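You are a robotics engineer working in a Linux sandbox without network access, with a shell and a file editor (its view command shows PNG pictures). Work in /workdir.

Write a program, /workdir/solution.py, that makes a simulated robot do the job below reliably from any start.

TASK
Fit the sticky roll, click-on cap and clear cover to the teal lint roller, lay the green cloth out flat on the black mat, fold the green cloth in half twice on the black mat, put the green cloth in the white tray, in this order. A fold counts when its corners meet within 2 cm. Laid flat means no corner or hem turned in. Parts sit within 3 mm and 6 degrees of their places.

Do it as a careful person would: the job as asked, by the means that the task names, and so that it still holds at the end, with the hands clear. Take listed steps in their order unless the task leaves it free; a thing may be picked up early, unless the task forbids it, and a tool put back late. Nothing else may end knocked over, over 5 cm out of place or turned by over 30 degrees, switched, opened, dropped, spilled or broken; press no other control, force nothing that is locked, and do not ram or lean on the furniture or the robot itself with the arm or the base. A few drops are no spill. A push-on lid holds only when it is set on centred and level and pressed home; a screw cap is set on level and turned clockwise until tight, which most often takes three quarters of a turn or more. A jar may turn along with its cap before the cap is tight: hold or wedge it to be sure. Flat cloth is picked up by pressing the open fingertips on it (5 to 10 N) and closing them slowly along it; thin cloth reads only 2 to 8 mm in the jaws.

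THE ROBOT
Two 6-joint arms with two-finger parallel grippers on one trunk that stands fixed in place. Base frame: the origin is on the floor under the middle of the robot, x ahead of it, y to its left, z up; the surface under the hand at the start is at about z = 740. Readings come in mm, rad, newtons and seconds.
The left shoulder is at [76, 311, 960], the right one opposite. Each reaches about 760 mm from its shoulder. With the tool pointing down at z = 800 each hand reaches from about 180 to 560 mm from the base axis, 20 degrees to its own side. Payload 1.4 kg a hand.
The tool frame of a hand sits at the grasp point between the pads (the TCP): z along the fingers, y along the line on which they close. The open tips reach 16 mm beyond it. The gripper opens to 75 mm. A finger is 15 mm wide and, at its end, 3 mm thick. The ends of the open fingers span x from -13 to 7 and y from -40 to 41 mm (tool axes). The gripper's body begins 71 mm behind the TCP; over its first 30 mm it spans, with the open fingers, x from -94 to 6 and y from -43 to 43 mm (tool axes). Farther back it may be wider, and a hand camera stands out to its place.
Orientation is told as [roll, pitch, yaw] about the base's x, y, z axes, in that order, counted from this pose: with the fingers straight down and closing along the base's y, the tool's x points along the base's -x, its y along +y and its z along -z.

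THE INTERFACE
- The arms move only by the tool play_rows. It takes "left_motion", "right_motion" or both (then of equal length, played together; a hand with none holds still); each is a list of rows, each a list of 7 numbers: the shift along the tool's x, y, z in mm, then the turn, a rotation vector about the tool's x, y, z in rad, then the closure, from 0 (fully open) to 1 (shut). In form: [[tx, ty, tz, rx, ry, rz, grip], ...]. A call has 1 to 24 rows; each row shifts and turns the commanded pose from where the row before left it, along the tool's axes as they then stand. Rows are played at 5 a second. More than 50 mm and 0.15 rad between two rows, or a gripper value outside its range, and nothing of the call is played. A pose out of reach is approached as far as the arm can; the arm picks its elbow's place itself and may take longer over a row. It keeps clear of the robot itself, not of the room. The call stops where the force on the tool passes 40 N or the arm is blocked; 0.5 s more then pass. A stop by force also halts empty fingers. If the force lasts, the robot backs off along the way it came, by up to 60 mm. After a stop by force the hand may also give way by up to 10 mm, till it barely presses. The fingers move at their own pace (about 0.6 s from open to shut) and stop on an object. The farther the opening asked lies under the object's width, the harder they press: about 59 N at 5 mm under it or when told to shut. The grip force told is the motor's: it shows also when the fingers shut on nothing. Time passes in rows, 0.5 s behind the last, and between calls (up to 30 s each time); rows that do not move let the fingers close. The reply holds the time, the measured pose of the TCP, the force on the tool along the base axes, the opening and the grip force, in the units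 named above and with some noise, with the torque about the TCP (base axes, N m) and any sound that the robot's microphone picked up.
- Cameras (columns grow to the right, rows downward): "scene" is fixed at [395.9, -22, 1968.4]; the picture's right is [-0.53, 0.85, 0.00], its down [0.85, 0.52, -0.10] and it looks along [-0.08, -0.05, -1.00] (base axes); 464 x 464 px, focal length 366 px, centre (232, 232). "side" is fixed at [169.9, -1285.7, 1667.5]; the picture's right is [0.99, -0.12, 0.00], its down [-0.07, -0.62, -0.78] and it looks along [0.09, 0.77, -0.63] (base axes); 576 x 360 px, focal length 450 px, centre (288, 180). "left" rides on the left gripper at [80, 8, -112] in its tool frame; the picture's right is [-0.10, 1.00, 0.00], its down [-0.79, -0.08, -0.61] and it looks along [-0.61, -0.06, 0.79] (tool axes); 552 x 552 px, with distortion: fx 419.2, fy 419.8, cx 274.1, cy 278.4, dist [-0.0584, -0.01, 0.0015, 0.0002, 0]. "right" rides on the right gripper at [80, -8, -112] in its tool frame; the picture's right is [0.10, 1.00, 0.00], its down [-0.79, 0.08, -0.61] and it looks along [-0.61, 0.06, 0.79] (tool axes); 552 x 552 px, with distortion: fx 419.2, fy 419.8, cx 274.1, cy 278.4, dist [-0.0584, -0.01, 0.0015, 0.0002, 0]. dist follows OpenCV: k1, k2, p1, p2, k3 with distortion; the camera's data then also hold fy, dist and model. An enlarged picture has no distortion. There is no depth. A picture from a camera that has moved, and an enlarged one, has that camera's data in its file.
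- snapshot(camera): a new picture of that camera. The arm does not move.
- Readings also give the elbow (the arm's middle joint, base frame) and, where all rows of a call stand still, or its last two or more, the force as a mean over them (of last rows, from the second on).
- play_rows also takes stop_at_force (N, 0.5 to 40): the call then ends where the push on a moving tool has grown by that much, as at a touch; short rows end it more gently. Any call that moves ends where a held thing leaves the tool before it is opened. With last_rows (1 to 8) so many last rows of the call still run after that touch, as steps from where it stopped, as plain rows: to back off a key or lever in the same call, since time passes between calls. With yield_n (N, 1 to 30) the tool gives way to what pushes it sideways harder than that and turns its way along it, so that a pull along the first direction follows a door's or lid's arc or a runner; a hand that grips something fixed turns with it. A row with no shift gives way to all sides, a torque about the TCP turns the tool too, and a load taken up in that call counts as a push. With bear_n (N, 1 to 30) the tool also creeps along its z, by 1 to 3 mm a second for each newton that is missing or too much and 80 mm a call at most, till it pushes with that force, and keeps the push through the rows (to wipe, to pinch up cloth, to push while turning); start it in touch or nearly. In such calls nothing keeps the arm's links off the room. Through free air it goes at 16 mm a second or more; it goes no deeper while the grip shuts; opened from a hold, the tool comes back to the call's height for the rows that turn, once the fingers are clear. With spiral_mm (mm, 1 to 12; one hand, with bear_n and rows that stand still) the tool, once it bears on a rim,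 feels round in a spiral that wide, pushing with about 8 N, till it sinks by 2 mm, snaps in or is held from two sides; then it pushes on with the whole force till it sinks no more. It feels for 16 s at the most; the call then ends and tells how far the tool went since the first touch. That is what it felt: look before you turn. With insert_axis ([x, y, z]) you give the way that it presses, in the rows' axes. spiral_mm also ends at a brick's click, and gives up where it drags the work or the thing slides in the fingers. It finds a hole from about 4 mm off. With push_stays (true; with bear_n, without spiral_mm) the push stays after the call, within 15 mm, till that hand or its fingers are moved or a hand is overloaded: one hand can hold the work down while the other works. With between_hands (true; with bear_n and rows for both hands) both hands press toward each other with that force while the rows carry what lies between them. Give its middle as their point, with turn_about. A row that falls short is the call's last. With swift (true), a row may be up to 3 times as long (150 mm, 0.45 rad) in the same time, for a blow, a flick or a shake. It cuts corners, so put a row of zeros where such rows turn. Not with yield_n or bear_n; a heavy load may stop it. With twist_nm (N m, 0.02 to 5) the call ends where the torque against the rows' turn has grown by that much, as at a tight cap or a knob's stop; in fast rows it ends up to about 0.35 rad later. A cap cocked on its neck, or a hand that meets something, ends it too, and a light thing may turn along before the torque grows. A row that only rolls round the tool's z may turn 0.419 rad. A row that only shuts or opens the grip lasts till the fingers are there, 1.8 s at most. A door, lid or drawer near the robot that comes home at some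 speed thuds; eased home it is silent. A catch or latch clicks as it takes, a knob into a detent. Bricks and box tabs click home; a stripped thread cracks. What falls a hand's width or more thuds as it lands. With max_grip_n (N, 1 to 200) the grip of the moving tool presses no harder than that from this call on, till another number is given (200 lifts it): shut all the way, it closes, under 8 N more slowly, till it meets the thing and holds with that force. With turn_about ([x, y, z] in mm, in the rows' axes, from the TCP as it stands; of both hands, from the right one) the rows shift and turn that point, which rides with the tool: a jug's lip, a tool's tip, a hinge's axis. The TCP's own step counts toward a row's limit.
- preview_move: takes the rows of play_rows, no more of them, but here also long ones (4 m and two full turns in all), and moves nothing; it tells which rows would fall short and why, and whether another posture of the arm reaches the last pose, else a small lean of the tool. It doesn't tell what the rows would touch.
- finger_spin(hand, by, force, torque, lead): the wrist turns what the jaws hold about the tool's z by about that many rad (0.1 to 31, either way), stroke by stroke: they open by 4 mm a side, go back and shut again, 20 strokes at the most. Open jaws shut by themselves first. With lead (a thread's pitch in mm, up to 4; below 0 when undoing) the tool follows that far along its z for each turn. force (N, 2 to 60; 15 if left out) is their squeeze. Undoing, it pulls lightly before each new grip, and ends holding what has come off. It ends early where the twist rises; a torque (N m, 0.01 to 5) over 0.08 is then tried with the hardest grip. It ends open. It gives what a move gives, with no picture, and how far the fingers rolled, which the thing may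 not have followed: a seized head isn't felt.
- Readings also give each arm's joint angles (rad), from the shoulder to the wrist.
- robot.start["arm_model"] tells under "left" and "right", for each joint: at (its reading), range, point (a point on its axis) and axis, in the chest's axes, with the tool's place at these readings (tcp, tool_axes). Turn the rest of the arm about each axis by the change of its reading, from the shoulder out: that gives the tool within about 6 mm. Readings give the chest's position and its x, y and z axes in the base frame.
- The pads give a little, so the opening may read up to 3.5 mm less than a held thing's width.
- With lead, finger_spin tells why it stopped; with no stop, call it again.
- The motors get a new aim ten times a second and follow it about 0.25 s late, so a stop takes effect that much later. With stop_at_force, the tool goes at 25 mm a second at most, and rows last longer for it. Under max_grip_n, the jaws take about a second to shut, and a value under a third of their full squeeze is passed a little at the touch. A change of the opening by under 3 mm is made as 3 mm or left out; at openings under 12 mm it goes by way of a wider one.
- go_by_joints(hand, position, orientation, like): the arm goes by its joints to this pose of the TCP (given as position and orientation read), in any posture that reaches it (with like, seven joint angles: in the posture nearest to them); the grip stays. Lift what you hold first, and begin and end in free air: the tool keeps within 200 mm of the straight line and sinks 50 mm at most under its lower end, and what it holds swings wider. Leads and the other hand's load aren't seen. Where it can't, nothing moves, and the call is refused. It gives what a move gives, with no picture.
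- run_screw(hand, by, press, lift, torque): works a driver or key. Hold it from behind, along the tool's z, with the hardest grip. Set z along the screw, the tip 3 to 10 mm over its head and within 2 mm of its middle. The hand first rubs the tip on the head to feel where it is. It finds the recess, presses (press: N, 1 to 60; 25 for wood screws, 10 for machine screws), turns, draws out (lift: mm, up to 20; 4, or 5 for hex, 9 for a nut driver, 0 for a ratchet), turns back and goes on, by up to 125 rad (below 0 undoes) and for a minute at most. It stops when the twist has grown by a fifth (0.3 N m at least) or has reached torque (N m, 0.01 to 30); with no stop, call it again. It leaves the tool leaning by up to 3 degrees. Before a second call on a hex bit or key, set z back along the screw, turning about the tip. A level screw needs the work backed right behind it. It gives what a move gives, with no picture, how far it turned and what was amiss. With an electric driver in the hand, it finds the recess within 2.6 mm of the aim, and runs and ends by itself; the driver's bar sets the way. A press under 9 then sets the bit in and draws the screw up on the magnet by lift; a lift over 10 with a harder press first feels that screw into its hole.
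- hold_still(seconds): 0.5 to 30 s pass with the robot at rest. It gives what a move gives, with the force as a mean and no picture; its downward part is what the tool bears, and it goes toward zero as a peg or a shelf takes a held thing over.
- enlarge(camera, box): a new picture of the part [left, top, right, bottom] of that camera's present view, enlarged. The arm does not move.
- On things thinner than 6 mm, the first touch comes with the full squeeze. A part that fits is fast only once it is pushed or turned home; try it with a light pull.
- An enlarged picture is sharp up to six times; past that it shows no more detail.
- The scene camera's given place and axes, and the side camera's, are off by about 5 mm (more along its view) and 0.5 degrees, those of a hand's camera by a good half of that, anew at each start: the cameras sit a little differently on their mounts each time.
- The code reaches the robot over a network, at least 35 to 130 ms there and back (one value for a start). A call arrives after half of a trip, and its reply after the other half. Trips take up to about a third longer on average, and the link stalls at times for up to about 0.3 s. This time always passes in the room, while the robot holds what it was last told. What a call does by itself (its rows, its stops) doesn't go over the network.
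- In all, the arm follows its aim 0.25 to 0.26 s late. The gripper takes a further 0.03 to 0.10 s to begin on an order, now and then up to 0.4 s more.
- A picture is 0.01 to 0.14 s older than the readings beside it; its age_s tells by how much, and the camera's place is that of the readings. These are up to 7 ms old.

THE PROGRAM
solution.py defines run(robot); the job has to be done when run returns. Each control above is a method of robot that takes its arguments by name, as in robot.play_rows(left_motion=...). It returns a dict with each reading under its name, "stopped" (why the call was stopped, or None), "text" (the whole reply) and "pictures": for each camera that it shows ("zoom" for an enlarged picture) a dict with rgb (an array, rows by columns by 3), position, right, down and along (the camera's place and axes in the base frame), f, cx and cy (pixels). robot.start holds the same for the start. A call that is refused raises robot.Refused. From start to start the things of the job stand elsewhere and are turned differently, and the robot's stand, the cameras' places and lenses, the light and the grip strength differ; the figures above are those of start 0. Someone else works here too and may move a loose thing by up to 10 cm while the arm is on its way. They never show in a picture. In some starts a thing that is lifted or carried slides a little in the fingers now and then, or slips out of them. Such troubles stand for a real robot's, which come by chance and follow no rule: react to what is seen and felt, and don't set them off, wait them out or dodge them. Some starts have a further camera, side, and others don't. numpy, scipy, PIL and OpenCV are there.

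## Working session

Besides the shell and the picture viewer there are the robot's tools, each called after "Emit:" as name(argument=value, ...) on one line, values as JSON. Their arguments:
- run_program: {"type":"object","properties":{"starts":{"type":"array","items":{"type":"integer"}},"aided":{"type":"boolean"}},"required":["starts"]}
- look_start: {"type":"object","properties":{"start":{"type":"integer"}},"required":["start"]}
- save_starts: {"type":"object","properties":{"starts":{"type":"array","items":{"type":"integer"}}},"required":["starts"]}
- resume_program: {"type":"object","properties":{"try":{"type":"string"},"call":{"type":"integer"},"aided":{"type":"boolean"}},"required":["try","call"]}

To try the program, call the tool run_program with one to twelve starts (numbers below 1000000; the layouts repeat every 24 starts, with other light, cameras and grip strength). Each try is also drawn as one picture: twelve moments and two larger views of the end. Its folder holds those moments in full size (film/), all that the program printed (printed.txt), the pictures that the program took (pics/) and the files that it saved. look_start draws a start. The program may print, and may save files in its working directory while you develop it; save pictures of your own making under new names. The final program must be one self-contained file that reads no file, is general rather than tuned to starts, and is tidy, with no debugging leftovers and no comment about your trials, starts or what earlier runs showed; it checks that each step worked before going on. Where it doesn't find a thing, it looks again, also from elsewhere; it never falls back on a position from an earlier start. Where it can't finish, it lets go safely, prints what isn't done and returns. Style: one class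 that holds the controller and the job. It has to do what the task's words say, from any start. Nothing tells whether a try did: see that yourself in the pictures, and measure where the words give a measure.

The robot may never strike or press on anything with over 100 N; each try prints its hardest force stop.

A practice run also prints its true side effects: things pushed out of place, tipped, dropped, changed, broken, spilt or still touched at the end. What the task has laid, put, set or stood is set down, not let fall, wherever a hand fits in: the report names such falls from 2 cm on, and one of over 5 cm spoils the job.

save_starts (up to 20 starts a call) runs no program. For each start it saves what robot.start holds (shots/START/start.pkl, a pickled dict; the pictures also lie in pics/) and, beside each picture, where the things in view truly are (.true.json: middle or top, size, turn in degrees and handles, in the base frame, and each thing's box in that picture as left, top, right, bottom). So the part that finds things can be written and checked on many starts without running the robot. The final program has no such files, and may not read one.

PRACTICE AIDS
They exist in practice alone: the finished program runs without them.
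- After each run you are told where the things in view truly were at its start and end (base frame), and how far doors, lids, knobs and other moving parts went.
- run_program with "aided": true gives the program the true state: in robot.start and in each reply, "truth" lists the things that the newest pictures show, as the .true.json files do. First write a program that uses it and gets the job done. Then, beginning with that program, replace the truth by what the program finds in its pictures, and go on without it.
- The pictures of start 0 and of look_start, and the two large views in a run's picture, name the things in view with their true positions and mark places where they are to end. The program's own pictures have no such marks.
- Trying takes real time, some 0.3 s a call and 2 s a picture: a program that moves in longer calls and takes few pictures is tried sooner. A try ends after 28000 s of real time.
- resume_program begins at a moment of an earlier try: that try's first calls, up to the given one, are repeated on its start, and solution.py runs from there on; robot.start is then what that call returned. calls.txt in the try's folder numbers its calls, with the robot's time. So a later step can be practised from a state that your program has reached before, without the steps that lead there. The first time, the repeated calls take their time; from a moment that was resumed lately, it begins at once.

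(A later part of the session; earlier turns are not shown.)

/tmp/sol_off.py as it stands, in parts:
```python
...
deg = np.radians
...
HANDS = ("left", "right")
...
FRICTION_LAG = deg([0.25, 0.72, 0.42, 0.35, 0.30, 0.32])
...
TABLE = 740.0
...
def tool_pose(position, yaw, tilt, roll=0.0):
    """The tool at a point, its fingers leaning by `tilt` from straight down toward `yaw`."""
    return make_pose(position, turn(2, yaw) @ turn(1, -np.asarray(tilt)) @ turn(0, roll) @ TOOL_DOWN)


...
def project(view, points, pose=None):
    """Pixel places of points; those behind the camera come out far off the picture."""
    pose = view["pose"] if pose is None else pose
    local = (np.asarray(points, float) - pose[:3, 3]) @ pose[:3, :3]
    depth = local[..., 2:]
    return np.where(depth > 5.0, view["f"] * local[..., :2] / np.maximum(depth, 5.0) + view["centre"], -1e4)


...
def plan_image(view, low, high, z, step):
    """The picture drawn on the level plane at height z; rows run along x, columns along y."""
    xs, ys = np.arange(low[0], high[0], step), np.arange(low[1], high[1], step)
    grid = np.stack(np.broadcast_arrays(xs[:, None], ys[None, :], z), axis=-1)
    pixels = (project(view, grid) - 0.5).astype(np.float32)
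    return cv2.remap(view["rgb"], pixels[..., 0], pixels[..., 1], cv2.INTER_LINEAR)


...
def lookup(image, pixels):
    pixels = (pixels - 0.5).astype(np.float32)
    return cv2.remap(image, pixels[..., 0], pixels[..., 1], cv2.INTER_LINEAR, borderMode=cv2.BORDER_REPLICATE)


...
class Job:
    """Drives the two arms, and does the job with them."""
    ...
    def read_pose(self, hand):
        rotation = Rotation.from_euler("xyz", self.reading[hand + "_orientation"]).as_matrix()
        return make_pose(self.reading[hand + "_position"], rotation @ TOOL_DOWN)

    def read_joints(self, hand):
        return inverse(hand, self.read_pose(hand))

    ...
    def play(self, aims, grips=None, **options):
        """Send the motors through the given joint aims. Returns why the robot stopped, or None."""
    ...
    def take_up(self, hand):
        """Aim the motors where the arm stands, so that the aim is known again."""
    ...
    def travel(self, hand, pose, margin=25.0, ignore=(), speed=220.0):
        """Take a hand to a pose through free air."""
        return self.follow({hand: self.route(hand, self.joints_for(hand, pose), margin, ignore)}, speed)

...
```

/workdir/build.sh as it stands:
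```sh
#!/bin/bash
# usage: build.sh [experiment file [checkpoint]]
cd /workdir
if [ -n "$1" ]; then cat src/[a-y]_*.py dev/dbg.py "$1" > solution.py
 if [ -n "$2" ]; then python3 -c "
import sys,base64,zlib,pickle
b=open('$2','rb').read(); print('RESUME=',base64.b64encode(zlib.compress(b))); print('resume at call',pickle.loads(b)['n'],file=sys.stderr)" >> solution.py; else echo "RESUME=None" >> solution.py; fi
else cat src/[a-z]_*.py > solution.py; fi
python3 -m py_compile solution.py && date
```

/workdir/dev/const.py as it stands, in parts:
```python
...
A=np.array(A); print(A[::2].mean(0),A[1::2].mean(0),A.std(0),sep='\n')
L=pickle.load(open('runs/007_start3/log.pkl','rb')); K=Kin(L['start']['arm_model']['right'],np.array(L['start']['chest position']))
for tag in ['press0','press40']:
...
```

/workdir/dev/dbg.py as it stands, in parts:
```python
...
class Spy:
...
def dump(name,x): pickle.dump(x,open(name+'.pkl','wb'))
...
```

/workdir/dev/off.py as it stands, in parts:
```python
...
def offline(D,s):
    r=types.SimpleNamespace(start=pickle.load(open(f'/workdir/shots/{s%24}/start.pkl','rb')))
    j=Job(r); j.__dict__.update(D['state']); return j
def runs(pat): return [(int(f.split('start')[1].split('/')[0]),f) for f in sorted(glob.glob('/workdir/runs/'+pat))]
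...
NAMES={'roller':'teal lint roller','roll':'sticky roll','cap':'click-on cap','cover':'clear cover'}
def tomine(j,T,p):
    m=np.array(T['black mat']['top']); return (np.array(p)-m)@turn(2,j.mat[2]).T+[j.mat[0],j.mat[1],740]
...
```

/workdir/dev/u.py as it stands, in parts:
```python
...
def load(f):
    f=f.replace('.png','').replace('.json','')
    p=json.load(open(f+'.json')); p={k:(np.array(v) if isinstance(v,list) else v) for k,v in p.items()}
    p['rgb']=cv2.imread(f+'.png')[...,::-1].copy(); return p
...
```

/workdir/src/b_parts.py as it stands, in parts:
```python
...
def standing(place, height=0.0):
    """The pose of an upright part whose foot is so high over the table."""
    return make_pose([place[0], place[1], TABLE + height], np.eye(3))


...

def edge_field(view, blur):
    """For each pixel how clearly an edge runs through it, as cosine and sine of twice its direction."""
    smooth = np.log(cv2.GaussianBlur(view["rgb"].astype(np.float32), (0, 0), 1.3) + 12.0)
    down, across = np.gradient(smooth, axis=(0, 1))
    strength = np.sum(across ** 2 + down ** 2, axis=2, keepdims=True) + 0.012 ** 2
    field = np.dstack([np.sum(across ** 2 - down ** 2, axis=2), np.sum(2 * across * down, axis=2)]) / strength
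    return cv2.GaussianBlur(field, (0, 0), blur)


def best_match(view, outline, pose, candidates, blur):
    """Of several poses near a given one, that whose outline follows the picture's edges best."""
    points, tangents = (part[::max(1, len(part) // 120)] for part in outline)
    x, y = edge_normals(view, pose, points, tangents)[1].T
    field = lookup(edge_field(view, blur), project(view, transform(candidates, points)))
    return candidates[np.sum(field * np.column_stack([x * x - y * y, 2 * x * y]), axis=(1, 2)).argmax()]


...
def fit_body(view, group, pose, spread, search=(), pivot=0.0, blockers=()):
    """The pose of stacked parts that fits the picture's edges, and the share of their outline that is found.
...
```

View /workdir/dev/t.png

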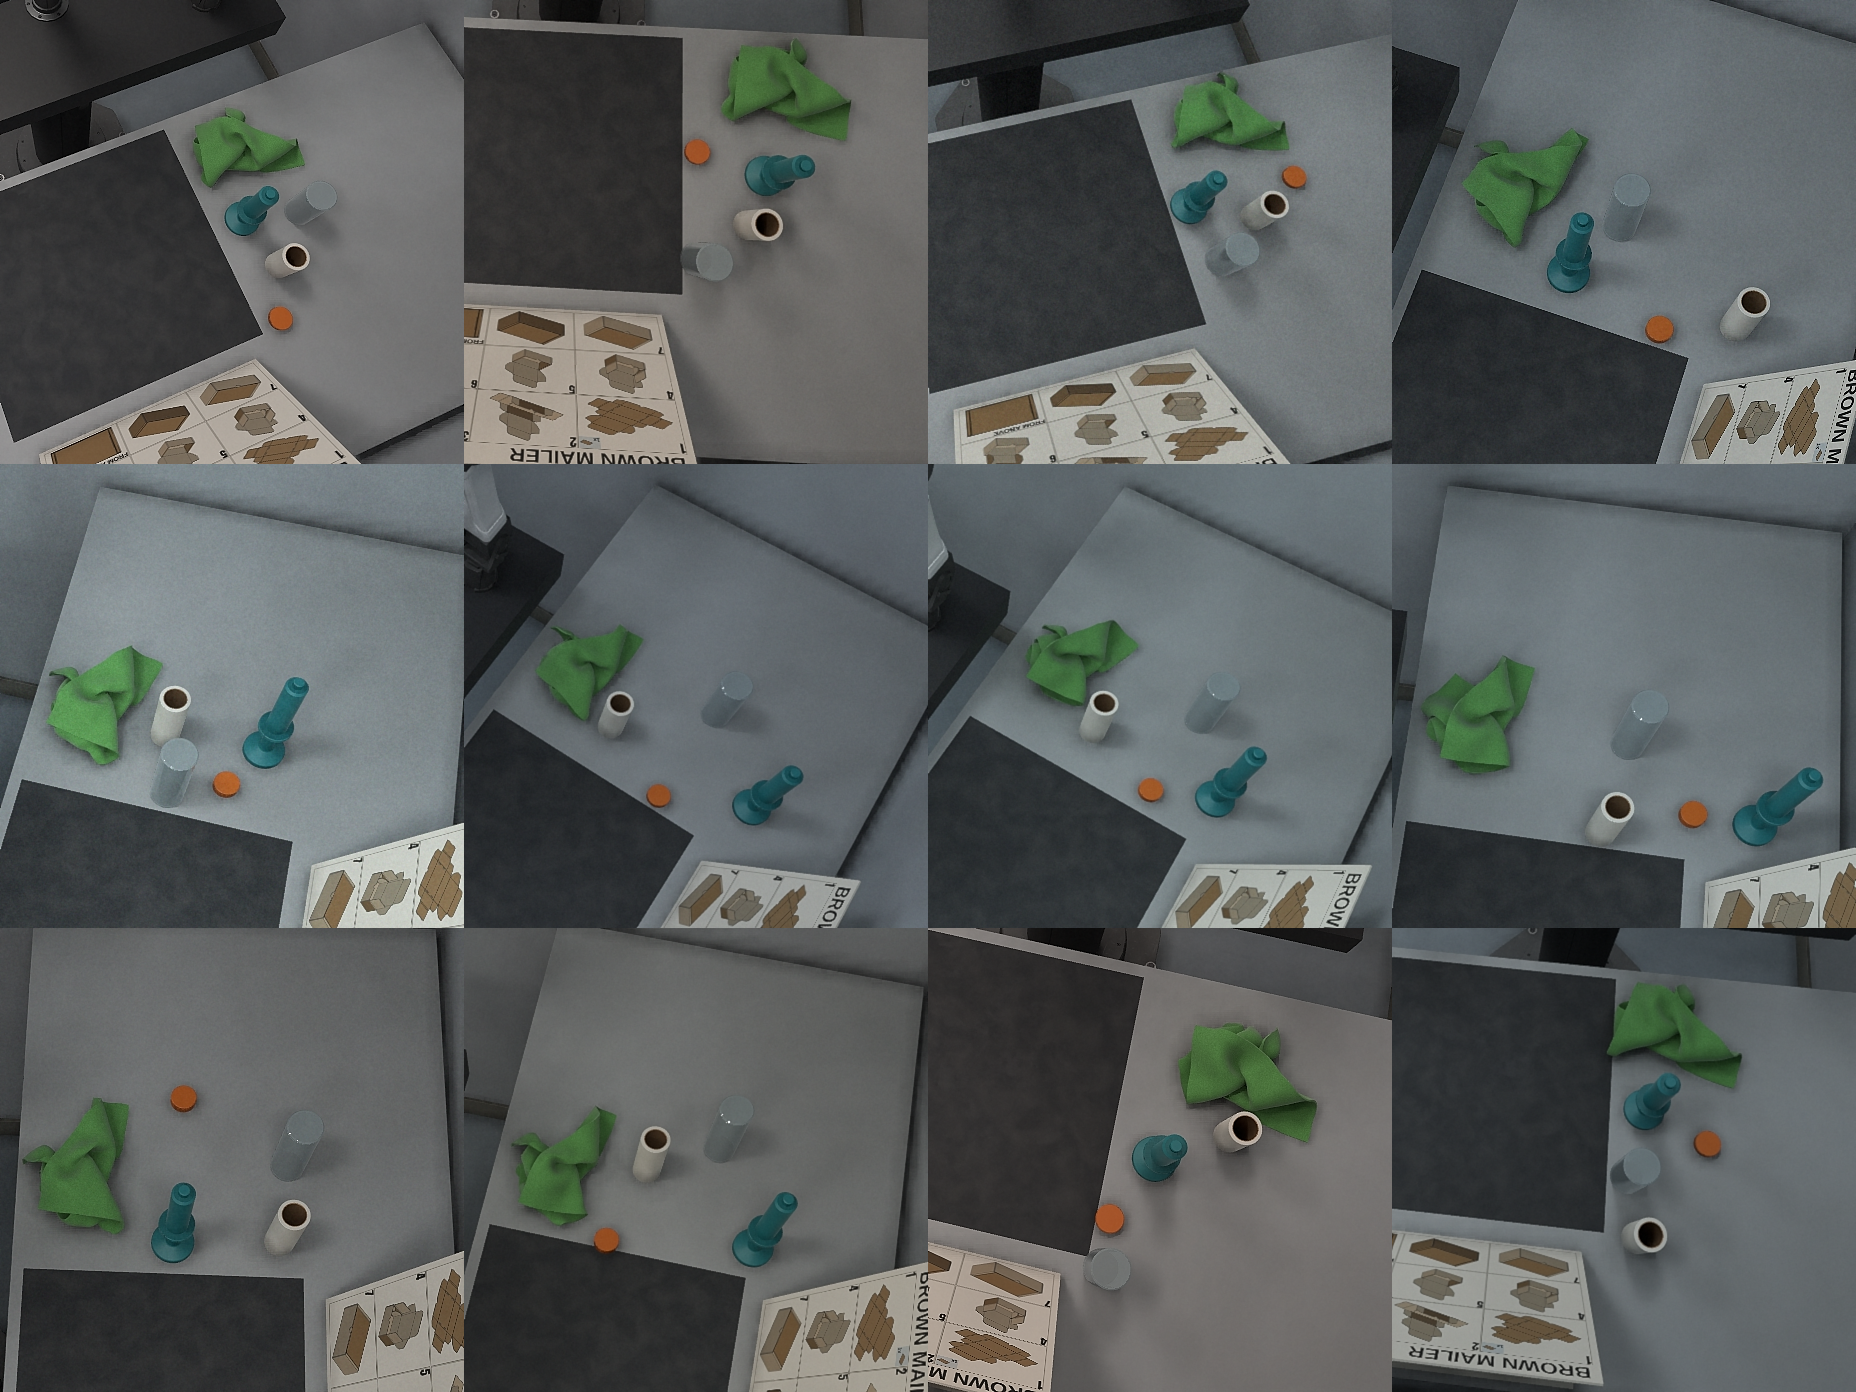

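```bash
cd /workdir && cat > dev/x.py <<'E'
from off import *
import json
for s in range(24):
    T={t['name']:t for t in json.load(open(f'shots/{s}/pics/000_scene.true.json'))} if isinstance(json.load(open(f'shots/{s}/pics/000_scene.true.json')),list) else None
    if T is None:
        J=json.load(open(f'shots/{s}/pics/000_scene.true.json')); T={t['name']:t for t in J['things']} if 'things' in J else J
    m=np.array(T['black mat']['top'][:2]); out=f'{s:2d} mat {m.astype(int)}'
    for n,k in NAMES.items():
        if k in T: c=np.array(T[k]['centre'][:2]); out+=f' {n} {(c-m).astype(int)} r{np.linalg.norm(c-[60,300]):.0f}'
    print(out)
for s,f in runs('014*/data.pkl'):
    D=pickle.load(open(f,'rb')); j=offline(D,s); v=D['zone']; T=D['truth']
    L=np.log(cv2.GaussianBlur(v['rgb'].astype(np.float32),(0,0),1.5)+6); ch=np.dstack([L[...,0]-L[...,1],L[...,2]-L[...,1],L.mean(2)]); med=np.median(ch.reshape(-1,3),0)
    out=f'{s} {v["rgb"].shape[0]} {med}'
    for n,z,dx in (('roller',150,0),('roll',100,21),('roll',100,0),('cap',13,0),('cover',120,0)):
        c=tomine(j,T,T[NAMES[n]]['centre']); out+=f' {n} {lookup(ch-med.astype(np.float32),project(v,[[[c[0]+dx,c[1],740+z]]]))[0,0]}'
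    print(out)
E
python3 dev/x.py
```

```text
 0 mat [ 475 -205] roller [ 13 284] r482 roll [169 304] r618 cap [177 409] r600 cover [  3 389] r434
 1 mat [475 -55] roller [ 42 311] r459 roll [ 79 441] r501 cap [117 348] r532 cover [288 300] r705
 2 mat [ 475 -105] roller [ 11 308] r437 roll [118 330] r538 cap [206 286] r632 cover [ 38 419] r453
 3 mat [475 -55] roller [ 20 385] r436 roll [103 354] r518 cap [-15 269] r409 cover [162 268] r584
 4 mat [ 475 -155] roller [ -6 297] r438 roll [ 23 408] r441 cap [146 350] r571 cover [225 359] r647
 5 mat [ 425 -205] roller [ 61 376] r445 roll [193 437] r562 cap [ 19 527] r385 cover [162 320] r559
 6 mat [475 -55] roller [ 14 284] r435 roll [ 61 394] r478 cap [  6 495] r444 cover [122 306] r539
 7 mat [ 425 -105] roller [  1 317] r376 roll [274 319] r645 cap [164 272] r545 cover [ 53 424] r418
 8 mat [ 425 -205] roller [156 493] r521 roll [ 57 465] r424 cap [228 295] r629 cover [  2 354] r397
 9 mat [525 -55] roller [150 396] r616 roll [-12 385] r454 cap [101 315] r567 cover [ 12 280] r483
10 mat [ 425 -105] roller [279 350] r646 roll [-16 341] r355 cap [129 271] r512 cover [135 478] r505
11 mat [ 425 -105] roller [ 66 261] r454 roll [-48 266] r346 cap [140 304] r515 cover [241 358] r608
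12 mat [425  -5] roller [229 337] r595 roll [-16 339] r351 cap [126 289] r491 cover [138 466] r528
13 mat [475 -55] roller [ 51 312] r468 roll [ 64 429] r485 cap [133 269] r555 cover [ 77 514] r517
14 mat [ 475 -155] roller [ 60 505] r478 roll [255 321] r683 cap [ 46 322] r480 cover [165 277] r607
15 mat [ 425 -105] roller [325 316] r696 roll [ 86 270] r471 cap [227 319] r598 cover [117 429] r483
16 mat [ 475 -155] roller [ 13 296] r457 roll [182 305] r616 cap [ 26 546] r450 cover [196 436] r611
17 mat [ 425 -105] roller [ -6 263] r386 roll [273 353] r640 cap [153 270] r535 cover [111 367] r478
18 mat [475 -55] roller [223 299] r640 roll [ 22 404] r440 cap [-20 256] r407 cover [139 474] r567
19 mat [425  -5] roller [  1 324] r366 roll [119 332] r485 cap [ 16 424] r399 cover [249 316] r614
20 mat [ 475 -105] roller [ 58 313] r482 roll [ -1 418] r414 cap [160 264] r592 cover [231 267] r661
21 mat [ 475 -205] roller [ 15 301] r476 roll [222 296] r670 cap [ 62 406] r487 cover [128 277] r589
22 mat [475  -5] roller [ 14 286] r429 roll [ 43 384] r465 cap [142 288] r557 cover [177 374] r596
23 mat [ 525 -155] roller [ -5 319] r480 roll [ 46 464] r511 cap [ 43 394] r512 cover [220 286] r706
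26 464 [0.   0.   4.52] roller [-0.83  0.04 -0.26] roll [ 0.07 -0.08  0.42] roll [ 0.31 -0.34 -1.05] cap [ 0.63 -0.74 -0.06] cover [-0.05  0.01  0.31]
27 464 [ 0.02 -0.02  4.67] roller [-0.83  0.04 -0.51] roll [ 0.05 -0.06  0.28] roll [ 0.34 -0.37 -1.59] cap [ 0.62 -0.65 -0.21] cover [-0.05  0.    0.1 ]
30 464 [-0.05  0.02  4.56] roller [-0.79  0.03 -0.27] roll [ 0.03 -0.04  0.44] roll [ 0.29 -0.3  -0.97] cap [ 0.65 -0.74 -0.1 ] cover [-0.05  0.01  0.28]
31 464 [-0.07  0.04  4.7 ] roller [-0.73  0.04 -0.3 ] roll [ 0.11 -0.12  0.03] roll [ 0.3  -0.33 -1.17] cap [ 0.64 -0.76 -0.25] cover [-0.05  0.01  0.09]
33 464 [-0.07  0.02  4.89] roller [-0.63  0.02 -0.25] roll [ 0.04 -0.04  0.3 ] roll [ 0.27 -0.31 -0.89] cap [ 0.64 -0.76 -0.31] cover [-0.04  0.    0.13]
34 464 [-0.07  0.05  4.61] roller [-0.73  0.02 -0.33] roll [ 0.05 -0.05  0.38] roll [ 0.3  -0.34 -1.07] cap [ 0.65 -0.75 -0.22] cover [-0.05  0.01  0.1 ]
36 464 [-0.08  0.03  4.73] roller [-0.67  0.03 -0.28] roll [ 0.07 -0.07  0.34] roll [ 0.31 -0.32 -1.05] cap [ 0.65 -0.76 -0.22] cover [-0.05  0.01  0.1 ]
39 464 [-0.08  0.04  4.74] roller [-0.79  0.03 -0.46] roll [ 0.09 -0.1   0.22] roll [ 0.29 -0.31 -1.06] cap [ 0.65 -0.79 -0.31] cover [-0.05  0.02  0.1 ]
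40 464 [-0.02  0.    4.66] roller [-0.73  0.03 -0.33] roll [ 0.1  -0.1   0.06] roll [ 0.29 -0.34 -1.09] cap [ 0.65 -0.79 -0.34] cover [-0.05  0.01  0.05]
42 464 [-0.01 -0.01  4.61] roller [-0.64  0.03 -0.25] roll [ 0.05 -0.06  0.29] roll [ 0.29 -0.33 -1.07] cap [ 0.64 -0.75 -0.24] cover [-0.05  0.01  0.09]
44 464 [ 0.03 -0.02  4.68] roller [-0.79  0.03 -0.45] roll [ 0.07 -0.07  0.07] roll [ 0.51 -0.36 -2.17] cap [ 0.61 -0.62 -0.18] cover [-0.04  0.    0.07]
45 464 [-0.06  0.03  4.62] roller [-0.75  0.03 -0.51] roll [ 0.05 -0.05  0.39] roll [ 0.38 -0.3  -2.15] cap [ 0.64 -0.68 -0.28] cover [-0.05  0.    0.12]
```

```bash
cd /workdir && python3 - <<'E'
s=open('src/b_parts.py').read()
s=s.replace('''def edge_field(view, blur):
    """For each pixel how clearly an edge runs through it, as cosine and sine of twice its direction."""
    smooth = np.log(cv2.GaussianBlur(view["rgb"].astype(np.float32), (0, 0), 1.3) + 12.0)''','''def edge_field(image, blur):
    """For each pixel how clearly an edge runs through it, as cosine and sine of twice its direction."""
    smooth = np.log(cv2.GaussianBlur(image.astype(np.float32), (0, 0), 1.3) + 12.0)''')
s=s.replace('edge_field(view, blur), project','edge_field(view["rgb"], blur), project')
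s+='''

# ---------------------------------------------------------------- finding things

# Colours as the logarithms of red and of blue over green, with how far each may be off.
TINTS = {"roller": (-0.75, 0.03, 0.35), "roll": (0.2, -0.2, 0.22), "cap": (0.64, -0.74, 0.3),
         "cover": (-0.05, 0.01, 0.05), "cloth": (-0.5, -0.65, 0.4)}
LANDMARKS = {"roller": (34.0, 6.0), "roll": (24.0, 100.0), "cap": (21.0, 12.0), "cover": (27.5, 119.0)}  # rings


def chroma(image):
    logs = np.log(cv2.GaussianBlur(image.astype(np.float32), (0, 0), 1.0) + 6.0)
    return logs[..., [0, 2]] - logs[..., 1:2]


def tinted(image, cast, name):
    """Which pixels have the colour of a thing."""
    return np.linalg.norm(chroma(image) - cast - TINTS[name][:2], axis=2) < TINTS[name][2]


def spot_standing(view, name, low, high, count=4):
    """The likeliest places of an upright part: rings of its size and colour."""
    (radius, height), step = LANDMARKS[name], 1.5
    plan = plan_image(view, low, high, TABLE + height, step)
    rows, columns = np.mgrid[-26:27, -26:27] * step
    distance, twice = np.hypot(rows, columns), 2 * np.arctan2(rows, columns)
    ring, disc = np.exp(-((distance - radius) / step) ** 2), 1.0 * (distance < radius)
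    field = edge_field(plan, 0.8)
    score = sum(cv2.filter2D(field[..., i], -1, ring * wave(twice) / ring.sum()) for i, wave in enumerate((np.cos, np.sin)))
    colour = cv2.filter2D(tinted(plan, view["cast"], name).astype(np.float32), -1, disc / disc.sum())
    score = np.maximum(score, 0) * np.minimum(colour, 0.4)
    peaks = np.argwhere((score == ndimage.maximum_filter(score, 15)) & (score > 0.04))
    return (low + step * peaks[np.argsort(-score[tuple(peaks.T)])])[:count]
'''
open('src/b_parts.py','w').write(s)
E
cat > dev/x.py <<'E'
from off import *
G=np.arange(-6,6.1,2.)
for s,f in runs('014*/data.pkl'):
    D=pickle.load(open(f,'rb')); j=offline(D,s); v=D['zone']; T=D['truth']; v['cast']=np.median(chroma(D['scene']['rgb']).reshape(-1,2),0)
    out=f'{s}'; t0=time.time()
    for n in NAMES:
        c=tomine(j,T,T[NAMES[n]]['centre']); out+=f' | {n}'
        for p in spot_standing(v,n,j.mat[:2]+[-240,150],j.mat[:2]+[450,800]):
            P,sh=fit_body(v,[(n,0)],standing(p),np.array([5,5,.5,.003,.003,0]),[(0,G),(1,G)]); out+=f' {np.linalg.norm(P[:2,3]-c[:2]):.0f}:{sh:.2f}'
    print(out,round(time.time()-t0,1))
E
python3 dev/x.py
```

```text
26 | roller 2:0.73 30:0.25 67:0.32 91:0.24 | roll 2:0.98 114:0.39 282:0.40 38:0.41 | cap 3:0.97 | cover 3:0.57 56:0.30 64:0.29 313:0.45 2.2
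27 | roller 0:0.73 25:0.26 46:0.16 82:0.15 | roll 1:0.92 147:0.31 315:0.45 343:0.26 | cap 0:0.93 | cover 1:0.78 111:0.45 80:0.26 231:0.37 2.0
30 | roller 1:0.69 28:0.31 23:0.23 66:0.31 | roll 2:0.93 65:0.38 358:0.29 381:0.31 | cap 2:0.92 | cover 2:0.72 40:0.23 355:0.26 469:0.12 2.0
31 | roller 2:0.75 22:0.33 41:0.25 97:0.33 | roll 3:0.92 142:0.49 40:0.30 175:0.41 | cap 1:0.97 | cover 3:0.66 293:0.38 55:0.28 63:0.45 2.1
33 | roller 2:0.75 57:0.23 130:0.13 129:0.12 | roll 3:0.87 164:0.25 44:0.25 416:0.32 | cap 2:0.98 | cover 4:0.61 201:0.33 228:0.36 48:0.41 2.1
34 | roller 1:0.74 30:0.26 44:0.16 95:0.07 | roll 2:0.91 180:0.41 40:0.34 43:0.37 | cap 1:0.98 | cover 2:0.46 70:0.19 430:0.38 66:0.32 2.1
36 | roller 3:0.75 30:0.28 113:0.12 56:0.17 | roll 1:0.92 172:0.34 47:0.25 394:0.33 | cap 2:0.97 | cover 2:0.51 79:0.18 76:0.27 354:0.19 1.9
39 | roller 5:0.80 124:0.27 38:0.31 44:0.31 | roll 2:0.89 114:0.26 36:0.32 278:0.32 | cap 4:1.00 | cover 3:0.79 69:0.18 402:0.34 305:0.22 2.3
40 | roller 2:0.76 30:0.28 33:0.23 82:0.12 | roll 2:0.96 246:0.28 40:0.29 160:0.38 | cap 3:0.97 | cover 3:0.82 66:0.30 56:0.34 542:0.24 2.3
42 | roller 1:0.74 29:0.26 50:0.16 97:0.08 | roll 1:0.91 41:0.27 189:0.35 404:0.33 | cap 4:0.57 | cover 3:0.64 149:0.26 61:0.27 75:0.18 2.3
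44 | roller 3:0.77 15:0.26 | roll 3:0.96 232:0.35 403:0.50 427:0.37 | cap 2:0.88 | cover 2:0.76 232:0.27 390:0.30 139:0.17 2.4
45 | roller 2:0.68 22:0.22 27:0.32 45:0.29 | roll 1:0.88 161:0.33 150:0.40 205:0.36 | cap 1:0.93 | cover 2:0.68 17:0.32 142:0.31 108:0.30 2.3
```

```bash
cd /workdir && cat > dev/exp_trim.py <<'E'
def run(robot):
    j=Job(Spy(robot)); h='left'; j.obstacles={'all':[(550,0,900,935)]}
    for hh in HANDS: j.take_up(hh)
    j.travel(h,tool_pose([430,520,1040],deg(30),deg(28)))
    np.set_printoptions(precision=2); rng=np.random.default_rng(1); q0=j.read_joints(h)
    for name,m,back,prof in [('all1',[1,1,1,1,1,1],1.0,[-1,-1,0]),('wr1',[0,0,0,1,1,0],1.0,[-1,-1,0]),('wr1slow',[0,0,0,1,1,0],1.0,[-1,-1,-.4,-.1,0]),('wr.6',[0,0,0,1,1,0],.6,[-1,-1,0]),('be',[1,0,1,0,0,0],.6,[-1,-1,0]),('wr2',[0,0,0,1,1,0],2.,[-1,-1,-.3,0])]:
        m=np.array(m); L=[]
        for i in range(9):
            r=j.read_joints(h); tg=np.where(m,q0+deg(rng.normal(size=6)*.25),r)
            rows=[tg+m*(deg(back)*p+FRICTION_LAG*(-1 if p==-1 else 1)) for p in prof]
            j.play({h:rows}); L.append(np.degrees(j.read_joints(h)-tg))
        L=np.array(L); print(name,'mean',L[1:].mean(0),'std',L[1:].std(0),'t',j.reading['time'])
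    for i in range(3):
        r=j.read_joints(h); j.play({h:[r]}); r=j.read_joints(h); s=np.array([0,1,0,0,0,0])
        j.play({h:[r+s*(deg(a)+FRICTION_LAG) for a in np.linspace(0,3,5)[1:]]}); print('down',np.degrees(j.read_joints(h)-r))
        j.play({h:[r+s*(deg(a)-FRICTION_LAG) for a in np.linspace(3,0,5)[1:]]}); print('up',np.degrees(j.read_joints(h)-r))
E
./build.sh dev/exp_trim.py
```

```text
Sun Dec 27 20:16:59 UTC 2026
```

Emit:
run_program(starts=[0,1])

```text
start 0: the program ran to its end; ended at 87 s after 66 calls; force stops 0; side effects: none; picture: runs/015_start0/film.png
truly, at the start (base frame, mm): teal lint roller middle [488.0, 79.0, 832.0], turned -100.0 degrees; sticky roll middle [644.0, 99.0, 790.0], turned -118.0 degrees; clear cover middle [478.0, 184.0, 800.0], turned -87.0 degrees; click-on cap middle [652.0, 204.0, 746.0], turned 73.0 degrees; green cloth middle [329.0, 167.0, 762.0], its own corners [[237.0, 199.0, 747.0], [329.0, 122.0, 741.0], [275.0, 91.0, 776.0], [427.0, 289.0, 746.0]], 23% lying open; black mat top [475.0, -205.0, 740.0], turned -90.0 degrees; cloth tray top [385.0, -585.0, 744.0], turned -90.0 degrees
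truly, at the end (base frame, mm): teal lint roller middle [488.0, 79.0, 832.0], turned -100.0 degrees; sticky roll middle [644.0, 99.0, 790.0], turned -118.0 degrees; clear cover middle [478.0, 184.0, 800.0], turned -87.0 degrees; click-on cap middle [652.0, 204.0, 746.0], turned 73.0 degrees; green cloth middle [329.0, 167.0, 762.0], its own corners [[237.0, 199.0, 747.0], [329.0, 122.0, 741.0], [275.0, 91.0, 776.0], [427.0, 289.0, 746.0]], 23% lying open; black mat top [475.0, -205.0, 740.0], turned -90.0 degrees; cloth tray top [385.0, -585.0, 744.0], turned -90.0 degrees
all1 mean [-0.   -0.02 -0.61  0.36 -0.12  0.1 ] std [0.24 0.27 0.61 0.4  0.2  0.11] t 15.2
wr1 mean [-0.01  0.01 -0.06 -0.02 -0.05  0.01] std [0.08 0.12 0.4  0.4  0.1  0.07] t 26.1
wr1slow mean [ 0.01 -0.02  0.38 -0.51 -0.18 -0.  ] std [0.06 0.08 0.31 0.33 0.1  0.06] t 40.7
wr.6 mean [-0.    0.    0.21 -0.42  0.    0.01] std [0.08 0.05 0.21 0.14 0.15 0.05] t 52.0
be mean [-0.13 -0.01  0.73 -0.29 -0.01 -0.01] std [0.11 0.06 0.22 0.18 0.09 0.08] t 63.1
wr2 mean [ 0.01 -0.    0.1  -0.24 -0.07  0.03] std [0.07 0.08 0.28 0.29 0.09 0.06] t 76.0
down [-0.08  3.06  0.29 -0.26  0.08 -0.05]
up [-0.02 -0.31  0.39 -0.2   0.01 -0.02]
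down [-0.06  2.61  0.72 -0.35  0.02  0.07]
up [ 0.04  0.1   0.57 -0.39 -0.01  0.04]
down [-0.01  2.97  0.42 -0.29  0.05  0.01]
up [-0.06  0.04  0.1  -0.02 -0.02  0.05]

start 1: the program ran to its end; ended at 84 s after 66 calls; force stops 0; side effects: none; picture: runs/015_start1/film.png
truly, at the start (base frame, mm): teal lint roller middle [517.0, 256.0, 832.0], turned -90.0 degrees; sticky roll middle [554.0, 386.0, 790.0], turned -176.0 degrees; clear cover middle [763.0, 245.0, 800.0], turned -118.0 degrees; click-on cap middle [592.0, 293.0, 746.0], turned 97.0 degrees; green cloth middle [345.0, 325.0, 762.0], its own corners [[265.0, 375.0, 749.0], [332.0, 283.0, 741.0], [306.0, 234.0, 775.0], [436.0, 426.0, 742.0]], 23% lying open; black mat top [475.0, -55.0, 740.0], turned -90.0 degrees; cloth tray top [385.0, -435.0, 744.0], turned -90.0 degrees
truly, at the end (base frame, mm): teal lint roller middle [517.0, 256.0, 832.0], turned -90.0 degrees; sticky roll middle [554.0, 386.0, 790.0], turned -176.0 degrees; clear cover middle [763.0, 245.0, 800.0], turned -118.0 degrees; click-on cap middle [592.0, 293.0, 746.0], turned 97.0 degrees; green cloth middle [345.0, 325.0, 762.0], its own corners [[265.0, 375.0, 749.0], [332.0, 283.0, 741.0], [306.0, 234.0, 775.0], [436.0, 426.0, 742.0]], 23% lying open; black mat top [475.0, -55.0, 740.0], turned -90.0 degrees; cloth tray top [385.0, -435.0, 744.0], turned -90.0 degrees
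all1 mean [-0.01 -0.15  0.1  -0.28 -0.04  0.11] std [0.08 0.11 0.23 0.14 0.16 0.12] t 14.9
wr1 mean [-0.    0.    0.06  0.03 -0.13  0.01] std [0.04 0.03 0.13 0.19 0.19 0.05] t 25.5
wr1slow mean [ 0.01  0.01  0.17 -0.44 -0.2   0.02] std [0.03 0.07 0.14 0.17 0.14 0.05] t 39.8
wr.6 mean [ 0.02  0.    0.18 -0.29  0.    0.04] std [0.05 0.07 0.14 0.18 0.17 0.07] t 50.6
be mean [-0.02 -0.03  0.81 -0.27  0.01  0.02] std [0.09 0.04 0.28 0.09 0.07 0.06] t 61.3
wr2 mean [-0.01 -0.02  0.46 -0.62 -0.08  0.01] std [0.06 0.04 0.17 0.18 0.16 0.05] t 73.7
down [ 0.04  2.64  0.66 -0.2   0.06  0.07]
up [ 0.05 -0.3   0.55 -0.2  -0.02  0.04]
down [-0.16  2.75  0.74 -0.39  0.09 -0.01]
up [-0.05 -0.15  0.4  -0.14 -0.02  0.06]
down [-0.07  2.3   0.79 -0.39 -0.03 -0.03]
up [-0.12 -0.06  0.64 -0.17  0.11 -0.1 ]
```

```bash
cd /workdir && cat dev/exp_id.py dev/id.py; ls runs/007_start3; head -c 5000 runs/007_start3/printed.txt
```

```text
def run(robot):
    import pickle
    np.set_printoptions(precision=2,suppress=True,linewidth=170)
    chest=np.array(robot.start['chest position']); h='right'
    K=Kin(robot.start['arm_model'][h],chest)
    def pose(r): return np.array(r[h+'_position']),Rot.from_euler('xyz',r[h+'_orientation']).as_matrix()@DOWN
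    def ori(yaw,tilt,roll=0): return rv([0,0,np.radians(yaw)])@rv([0,-np.radians(tilt),0])@rv([np.radians(roll),0,0])@DOWN
    S=dict(cmd=pose(robot.start),q=np.array(robot.start[h+'_joint angles'])); log=[]
    def play(poses,g=0,tag='',**k):
        rows=[];p0,R0=S['cmd']
        for p,R in poses:
            rows.append(list(R0.T@(p-p0))+list(Rot.from_matrix(R0.T@R).as_rotvec())+[g]); p0,R0=p,R
        for i in range(0,len(rows),24): r=robot.play_rows(**{h+'_motion':rows[i:i+24]},**k)
        S['cmd']=(p0,R0); S['q']=K.ik(*pose(r),S['q'])[0]; qc=K.ik(p0,R0,S['q'])[0]
        log.append(dict(tag=tag,qc=qc,q=S['q'],cmd=S['cmd'],pose=pose(r),r={k:v for k,v in r.items() if k!='truth'}))
        if r['stopped']: print(tag,r['stopped'])
        return r
    def go(p,R,step=30,**k):
        p0,R0=S['cmd']; p=np.array(p,float); w=Rot.from_matrix(R0.T@R).as_rotvec()
        n=int(max(1,np.ceil(np.linalg.norm(p-p0)/step),np.ceil(np.linalg.norm(w)/0.12)))
        return play([(p0+(p-p0)*i/n,R0@rv(w*i/n)) for i in range(1,n+1)],**k)
    go([480,-150,950],ori(20,30))
    q0=K.ik(*S['cmd'],S['q'])[0]
    for a in list(np.arange(0,3.1,.25))+list(np.arange(2.75,-3.1,-.25))+list(np.arange(-2.75,.1,.25)):
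        q=q0.copy(); q[K.J]+=np.radians(a)*np.array([1,1,1,1,1,1]); play([K.fk(q)],tag='stair')
    # slow vertical line
    for z in list(range(950,880,-5))+list(range(880,951,10)):
        go([480,-150,z],ori(20,30),step=2.5,tag='line')
    # pressing
    for tilt in [0,40]:
        go([480,-200,800],ori(10,tilt),g=1)
        for z in range(760,690,-5): r=go([480,-200,z],ori(10,tilt),step=5,g=1,tag='press%d'%tilt);
        go([480,-200,800],ori(10,tilt),g=1,step=10,tag='up')
        p,R=pose(log[-1]['r'])
        r=robot.go_by_joints(hand=h,position=list(p),orientation=list(Rot.from_matrix(R@DOWN.T).as_euler('xyz'))); print('gj',pose(r)[0]-p,r['time']-log[-1]['r']['time']); S['cmd']=(p,R)
    pickle.dump(dict(log=log,start=robot.start),open('log.pkl','wb'))
from u import *
from kin import *
L=pickle.load(open(sorted(glob.glob('runs/*'))[-1]+'/log.pkl','rb'))
J=[0,1,3,4,5,6]
for e in L['log']:
    print(e['tag'],np.degrees(e['qc']-e['q'])[J],np.round(e['pose'][0]-e['cmd'][0],1),*([e['pose'][0],e['r']['right_force'],e['r']['right_moment']] if e['tag'].startswith('pr') else []))
calls.txt
film
film.png
log.pkl
pics
printed.txt
solution.py
gj [ 0.1  0.4 -0.4] 0.8000000000000114
press40 stopped in row 1 (right hand): the force on the tool passed its limit at 44 N (the readings are from after the stop); the commanded pose is now the measured one
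gj [-0.2 -0.1 -0.3] 0.7000000000000028
```

```bash
cd /workdir && cat > dev/x.py <<'E'
from off import *
import matplotlib; matplotlib.use('Agg'); import matplotlib.pyplot as plt
L=pickle.load(open('runs/007_start3/log.pkl','rb'))['log']; J=[0,1,3,4,5,6]
S=[e for e in L if e['tag']=='stair']; qc=np.degrees([e['qc'][J] for e in S]); q=np.degrees([e['q'][J] for e in S])
f,a=plt.subplots(2,3,figsize=(12,6))
for i in range(6): a.flat[i].plot(qc[:,i]-qc[0,i],qc[:,i]-q[:,i],'.-'); a.flat[i].grid()
plt.tight_layout(); plt.savefig('dev/t.png',dpi=80)
E
python3 dev/x.py || (cd /workdir && python3 - <<'E'
import pickle,numpy as np
np.set_printoptions(precision=2,suppress=True)
L=pickle.load(open('runs/007_start3/log.pkl','rb'))['log']; J=[0,1,3,4,5,6]
for e in L:
    if e['tag']=='stair': print(np.degrees(e['qc']-L[1]['qc'])[0].round(2),np.degrees(e['qc']-e['q'])[J])
E
)
```

```text
0.0 [-0.02  0.42  0.29 -0.23 -0.38 -0.26]
0.25 [ 0.07  0.76 -0.05  0.35 -0.19 -0.  ]
0.5 [ 0.23  0.93 -0.08  0.56  0.08  0.26]
0.75 [ 0.34  0.79 -0.18  0.62  0.43  0.49]
1.0 [0.14 0.71 0.01 0.7  0.   0.25]
1.25 [0.35 0.77 0.23 0.65 0.35 0.46]
1.5 [0.18 0.73 0.19 0.78 0.13 0.13]
1.75 [0.27 0.79 0.2  0.54 0.49 0.44]
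2.0 [0.26 0.49 0.22 0.37 0.47 0.28]
2.25 [0.28 0.59 0.44 0.38 0.47 0.47]
2.5 [0.27 0.84 0.12 0.61 0.3  0.38]
2.75 [0.33 0.58 0.36 0.33 0.33 0.28]
3.0 [0.23 0.78 0.11 0.55 0.4  0.45]
2.75 [ 0.23  0.5  -0.18  0.37  0.14  0.18]
2.5 [-0.07  0.22 -0.39  0.11 -0.09 -0.01]
2.25 [-0.22 -0.05 -0.27 -0.2  -0.34 -0.38]
2.0 [-0.34 -0.22 -0.54 -0.2  -0.38 -0.24]
1.75 [-0.24 -0.56 -0.52 -0.22 -0.44 -0.43]
1.5 [-0.25 -0.66 -0.11 -0.24 -0.39 -0.29]
1.25 [-0.2  -0.9  -0.31 -0.26 -0.3  -0.52]
1.0 [-0.3  -0.97 -0.5  -0.34 -0.29 -0.31]
0.75 [-0.26 -0.75 -0.49 -0.4  -0.32 -0.29]
0.5 [-0.29 -0.92 -0.33 -0.67 -0.46 -0.56]
0.25 [-0.39 -1.04 -0.22 -0.6  -0.49 -0.56]
0.0 [-0.45 -0.74 -0.51 -0.33 -0.46 -0.28]
-0.25 [-0.33 -0.93 -0.49 -0.51 -0.5  -0.47]
-0.5 [-0.4  -0.66 -0.51 -0.26 -0.52 -0.31]
-0.75 [-0.48 -0.76 -0.53 -0.48 -0.67 -0.62]
-1.0 [-0.31 -0.89 -0.37 -0.57 -0.36 -0.32]
-1.25 [-0.27 -0.89 -0.42 -0.54 -0.26 -0.32]
-1.5 [-0.18 -0.83 -0.59 -0.39 -0.22 -0.16]
-1.75 [-0.28 -0.68 -0.68 -0.29 -0.42 -0.39]
-2.0 [-0.11 -0.87 -0.42 -0.55 -0.19 -0.21]
-2.25 [-0.14 -0.58 -0.68 -0.03 -0.08 -0.22]
-2.5 [-0.23 -0.71 -0.88 -0.16 -0.37 -0.41]
-2.75 [-0.25 -0.8  -1.03  0.   -0.19 -0.44]
-3.0 [-0.37 -0.81 -0.79 -0.3  -0.49 -0.3 ]
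-2.75 [-0.17 -0.59 -0.54 -0.02 -0.26 -0.08]
-2.5 [ 0.05 -0.29 -0.34  0.23 -0.04  0.14]
-2.25 [ 0.17 -0.03 -0.14  0.41  0.27  0.48]
-2.0 [0.25 0.23 0.08 0.24 0.19 0.33]
-1.75 [0.18 0.46 0.14 0.49 0.15 0.51]
-1.5 [0.17 0.67 0.15 0.45 0.17 0.34]
-1.25 [0.28 0.52 0.26 0.32 0.4  0.31]
-1.0 [0.3  0.71 0.28 0.47 0.44 0.29]
-0.75 [0.23 0.55 0.45 0.02 0.31 0.4 ]
-0.5 [0.3  0.89 0.32 0.38 0.53 0.25]
-0.25 [0.27 0.62 0.47 0.23 0.47 0.43]
0.0 [0.22 0.84 0.24 0.43 0.19 0.48]Traceback (most recent call last):
  File "/workdir/dev/x.py", line 2, in <module>
    import matplotlib; matplotlib.use('Agg'); import matplotlib.pyplot as plt
    ^^^^^^^^^^^^^^^^^
ModuleNotFoundError: No module named 'matplotlib'
```

```bash
cd /workdir && cat > dev/x.py <<'E'
from off import *
L=pickle.load(open('runs/007_start3/log.pkl','rb'))['log']; J=[0,1,3,4,5,6]
S=[e for e in L if e['tag']=='stair']
q=np.degrees([e['q'][J] for e in S]); r=np.degrees([np.array(e['r']['right_joint angles'])[J] for e in S]); qc=np.degrees([e['qc'][J] for e in S])
print((q-r).mean(0),(q-r).std(0))
for a,b in list(zip(qc-r-(q-r).mean(0),np.diff(r,axis=0,prepend=r[:1])))[:26]: print(a,b)
print(S[3]['r']['text'])
E
python3 dev/x.py
```

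```text
[-0.03  0.01 -0.   -0.01 -0.02 -0.04] [0.03 0.05 0.06 0.06 0.06 0.06]
[ 0.01  0.54  0.27 -0.17 -0.32 -0.21] [0. 0. 0. 0. 0. 0.]
[ 0.03  0.67  0.01  0.37 -0.12  0.04] [ 0.23  0.11  0.52 -0.29  0.06  0.  ]
[ 0.23  0.85 -0.02  0.51  0.13  0.29] [0.06 0.06 0.29 0.11 0.   0.  ]
[ 0.36  0.76 -0.18  0.64  0.38  0.42] [0.11 0.34 0.4  0.11 0.   0.11]
[ 0.1   0.72  0.07  0.72 -0.    0.27] [0.52 0.29 0.   0.17 0.63 0.4 ]
[0.35 0.82 0.19 0.68 0.36 0.52] [ 0.    0.17  0.11  0.29 -0.11  0.  ]
[0.2  0.72 0.21 0.59 0.21 0.2 ] [0.4  0.34 0.23 0.34 0.4  0.57]
[0.27 0.69 0.29 0.44 0.34 0.45] [0.17 0.29 0.17 0.4  0.11 0.  ]
[0.18 0.47 0.26 0.29 0.43 0.18] [0.34 0.46 0.29 0.4  0.17 0.52]
[0.26 0.61 0.51 0.37 0.44 0.55] [ 0.17  0.11  0.    0.17  0.23 -0.11]
[0.34 0.86 0.13 0.62 0.29 0.4 ] [0.17 0.   0.63 0.   0.4  0.4 ]
[0.36 0.58 0.33 0.35 0.38 0.3 ] [0.23 0.52 0.06 0.52 0.17 0.34]
[0.21 0.83 0.07 0.6  0.4  0.49] [0.4  0.   0.52 0.   0.23 0.06]
[ 0.24  0.48 -0.19  0.35  0.14  0.24] [-0.29  0.11  0.    0.    0.    0.  ]
[-0.06  0.23 -0.33 -0.02 -0.17 -0.12] [ 0.06  0.   -0.11  0.11  0.06  0.11]
[-0.26 -0.02 -0.29 -0.15 -0.24 -0.37] [-0.06  0.   -0.29 -0.11 -0.17  0.  ]
[-0.28 -0.28 -0.54 -0.17 -0.37 -0.22] [-0.23  0.    0.   -0.23 -0.11 -0.4 ]
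[-0.24 -0.53 -0.61 -0.13 -0.45 -0.36] [-0.29  0.   -0.17 -0.29 -0.17 -0.11]
[-0.32 -0.78 -0.06 -0.27 -0.3  -0.32] [-0.17  0.   -0.8  -0.11 -0.4  -0.29]
[-0.23 -1.02 -0.21 -0.35 -0.21 -0.45] [-0.34  0.   -0.11 -0.17 -0.34 -0.11]
[-0.3  -0.92 -0.46 -0.37 -0.29 -0.42] [-0.17 -0.34  0.   -0.23 -0.17 -0.29]
[-0.27 -0.77 -0.54 -0.45 -0.37 -0.27] [-0.29 -0.4  -0.17 -0.17 -0.17 -0.4 ]
[-0.29 -0.96 -0.38 -0.58 -0.39 -0.52] [-0.23 -0.06 -0.4  -0.11 -0.23  0.  ]
[-0.37 -0.98 -0.29 -0.54 -0.47 -0.59] [-0.17 -0.23 -0.34 -0.29 -0.17 -0.17]
[-0.5  -0.78 -0.54 -0.28 -0.49 -0.33] [-0.11 -0.46  0.   -0.52 -0.23 -0.52]
[-0.35 -0.91 -0.5  -0.41 -0.57 -0.46] [-0.4  -0.11 -0.29 -0.11 -0.17 -0.11]
time: 5.5
left_position: [261.2, 295.0, 998.2]
left_orientation: [-0.005, -0.005, -0.002]
left_force: [-0.4, 1.0, -0.1]
left_moment: [-0.01, 0.02, 0.0]
left_gripper_width: 75.0
left_grip_force: 0.1
left_joint angles: [0.017, -0.105, 0.0, 1.852, 1.389, 1.566, 0.014]
left_elbow: [52.1, 299.9, 1223.1]
right_position: [474.7, -149.3, 944.8]
right_orientation: [-0.003, -0.506, 0.351]
right_force: [-1.5, -0.2, -0.2]
right_moment: [0.01, -0.03, 0.0]
right_gripper_width: 75.0
right_grip_force: 0.0
right_joint angles: [0.349, 0.36, 0.0, 1.574, 0.702, 1.574, 0.0]
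right_elbow: [166.0, -261.0, 1207.1]
right joints allow a turn about the tool's z of: [2.094, -2.094]
chest position: [-0.1, 0.2, 960.0]
chest axes: [[1.0, 0.0, 0.0], [0.0, 1.0, 0.0], [0.0, 0.0, 1.0]]
```

```bash
cd /workdir && cat > dev/x.py <<'E'
from off import *
L=pickle.load(open('runs/007_start3/log.pkl','rb'))['log']; J=[0,1,3,4,5,6]
for e in L:
    if e['tag']=='line': print(e['cmd'][0][2],np.degrees(e['qc']-e['q'])[J],e['pose'][0]-e['cmd'][0],np.degrees(Rotation.from_matrix(e['pose'][1]@e['cmd'][1].T).as_rotvec()),e['r']['right_force'],e['r']['right_moment'])
E
python3 dev/x.py
```

```text
950.0 [0.22 0.86 0.18 0.47 0.19 0.47] [ 3.1 -0.5  8.2] [ 0.43 -1.45  0.28] [0.7, -1.3, 1.0] [0.04, 0.01, 0.03]
945.0 [ 0.13  0.73  0.42 -0.27  0.1   0.35] [ 1.2 -0.6  7.5] [ 0.21 -0.86  0.22] [0.4, -0.2, 0.5] [0.03, 0.02, 0.02]
940.0 [ 0.06  0.77  0.38 -0.15  0.07  0.29] [1.4 0.  7.7] [ 0.25 -0.97  0.22] [0.1, -0.6, 1.6] [-0.02, 0.05, 0.02]
935.0 [ 0.08  0.74  0.3  -0.05  0.08  0.31] [ 1.6 -0.1  7.2] [ 0.25 -0.97  0.22] [0.5, 0.3, 0.7] [-0.02, 0.01, 0.01]
930.0 [ 0.03  0.66  0.39 -0.16  0.06  0.27] [1.5 0.2 6.9] [ 0.21 -0.86  0.22] [-0.2, -0.3, 1.3] [-0.01, 0.04, 0.03]
925.0 [ 0.08  0.62  0.4  -0.03  0.14  0.3 ] [2.2 0.3 6.9] [ 0.3  -0.95  0.25] [0.5, 0.2, 0.5] [0.05, 0.01, 0.06]
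920.0 [0.09 0.57 0.35 0.07 0.14 0.31] [2.4 0.3 6.4] [ 0.3  -0.95  0.25] [0.1, 0.1, 1.7] [0.03, 0.04, 0.03]
915.0 [0.11 0.73 0.24 0.01 0.15 0.33] [1.9 0.  6.9] [ 0.3  -0.95  0.25] [-0.6, 0.2, 2.1] [-0.02, 0.03, 0.01]
910.0 [ 0.01  0.58  0.57 -0.26  0.05  0.25] [2.2 0.6 7.2] [ 0.21 -0.86  0.22] [-0.3, -0.1, 0.8] [-0.01, 0.06, 0.01]
905.0 [ 0.04  0.52  0.61 -0.14  0.06  0.27] [3.  0.7 7.2] [ 0.25 -0.97  0.22] [-0.6, -0.5, 1.2] [-0.04, 0.04, 0.01]
900.0 [ 0.03  0.67  0.21 -0.01  0.14  0.32] [1.7 0.5 6.2] [ 0.26 -0.85  0.31] [0.4, -0.8, 0.5] [-0.03, 0.03, 0.02]
895.0 [ 0.06  0.5   0.64 -0.26  0.16  0.34] [2.8 0.7 7. ] [ 0.26 -0.85  0.31] [-0.3, -0.3, 0.8] [0.01, 0.06, 0.04]
890.0 [-0.02  0.49  0.54 -0.04  0.03  0.22] [3.1 1.2 6.7] [ 0.25 -0.97  0.22] [0.8, 0.2, 1.6] [-0.02, 0.01, 0.04]
885.0 [ 0.06  0.55  0.52 -0.07  0.04  0.24] [3.2 0.6 6.9] [ 0.25 -0.97  0.17] [0.8, 0.3, 1.8] [-0.02, 0.04, 0.0]
880.0 [ 0.04  0.43  0.71 -0.14  0.06  0.27] [3.8 1.  7. ] [ 0.25 -0.97  0.22] [1.0, 0.2, 0.6] [-0.02, 0.05, -0.01]
890.0 [ 0.2  -0.34 -0.34  0.48  0.15  0.27] [ 0.1 -1.4 -3.8] [-0.07  0.19  0.11] [-2.9, -0.5, -0.6] [0.03, -0.05, 0.0]
900.0 [-0.02 -0.96 -0.47  0.43  0.12  0.24] [-1.8 -0.3 -9.2] [-0.35  0.95  0.28] [-1.2, -1.0, -1.3] [0.02, -0.03, -0.02]
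910.0 [ 0.09 -1.06 -0.29  0.28  0.11  0.23] [-1.2 -1.  -9.1] [-0.37  1.    0.17] [-0.2, -0.8, -0.6] [0.01, -0.02, 0.02]
920.0 [ 0.1  -1.04 -0.27  0.24  0.12  0.24] [-1.  -1.  -8.9] [-0.37  1.    0.17] [0.0, 0.1, -1.0] [-0.01, 0.0, 0.02]
930.0 [ 0.05 -1.08 -0.33  0.28  0.15  0.29] [-1.  -0.5 -9.5] [-0.39  1.05  0.28] [-0.3, -0.1, -0.8] [-0.03, 0.0, 0.0]
940.0 [ 0.03 -0.92 -0.57  0.37  0.15  0.28] [-1.5 -0.6 -9.6] [-0.39  1.05  0.28] [-1.4, -0.8, -1.5] [-0.01, -0.01, -0.01]
950.0 [ 0.17 -0.97 -0.78  0.57  0.18  0.35] [ -1.1  -1.5 -10.9] [-0.41  1.11  0.23] [-0.9, -1.4, -1.7] [0.02, 0.0, 0.0]
```

```bash
cd /workdir && cat > dev/exp_trim.py <<'E'
def run(robot):
    j=Job(Spy(robot)); h='left'; j.obstacles={'all':[(550,0,900,935)]}
    for hh in HANDS: j.take_up(hh)
    j.travel(h,tool_pose([430,520,1040],deg(30),deg(28)))
    q0=j.aim[h].copy(); L=[]
    def go(tag,q): j.play({h:[q]}); L.append((tag,q,j.read_joints(h),j.reading['left_joint angles'],j.read_pose(h),j.reading['time'],j.reading['left_force']))
    for i in range(4): go('hold',q0)
    st=np.r_[np.arange(.15,1.6,.15),np.arange(1.35,-1.6,-.15),np.arange(-1.35,.1,.15)]
    for k in (0,1,2,3):
        for a in st: go(k,q0+deg(a)*np.eye(6)[k])
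    dump('log',L)
E
./build.sh dev/exp_trim.py
```

```text
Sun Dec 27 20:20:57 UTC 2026
```

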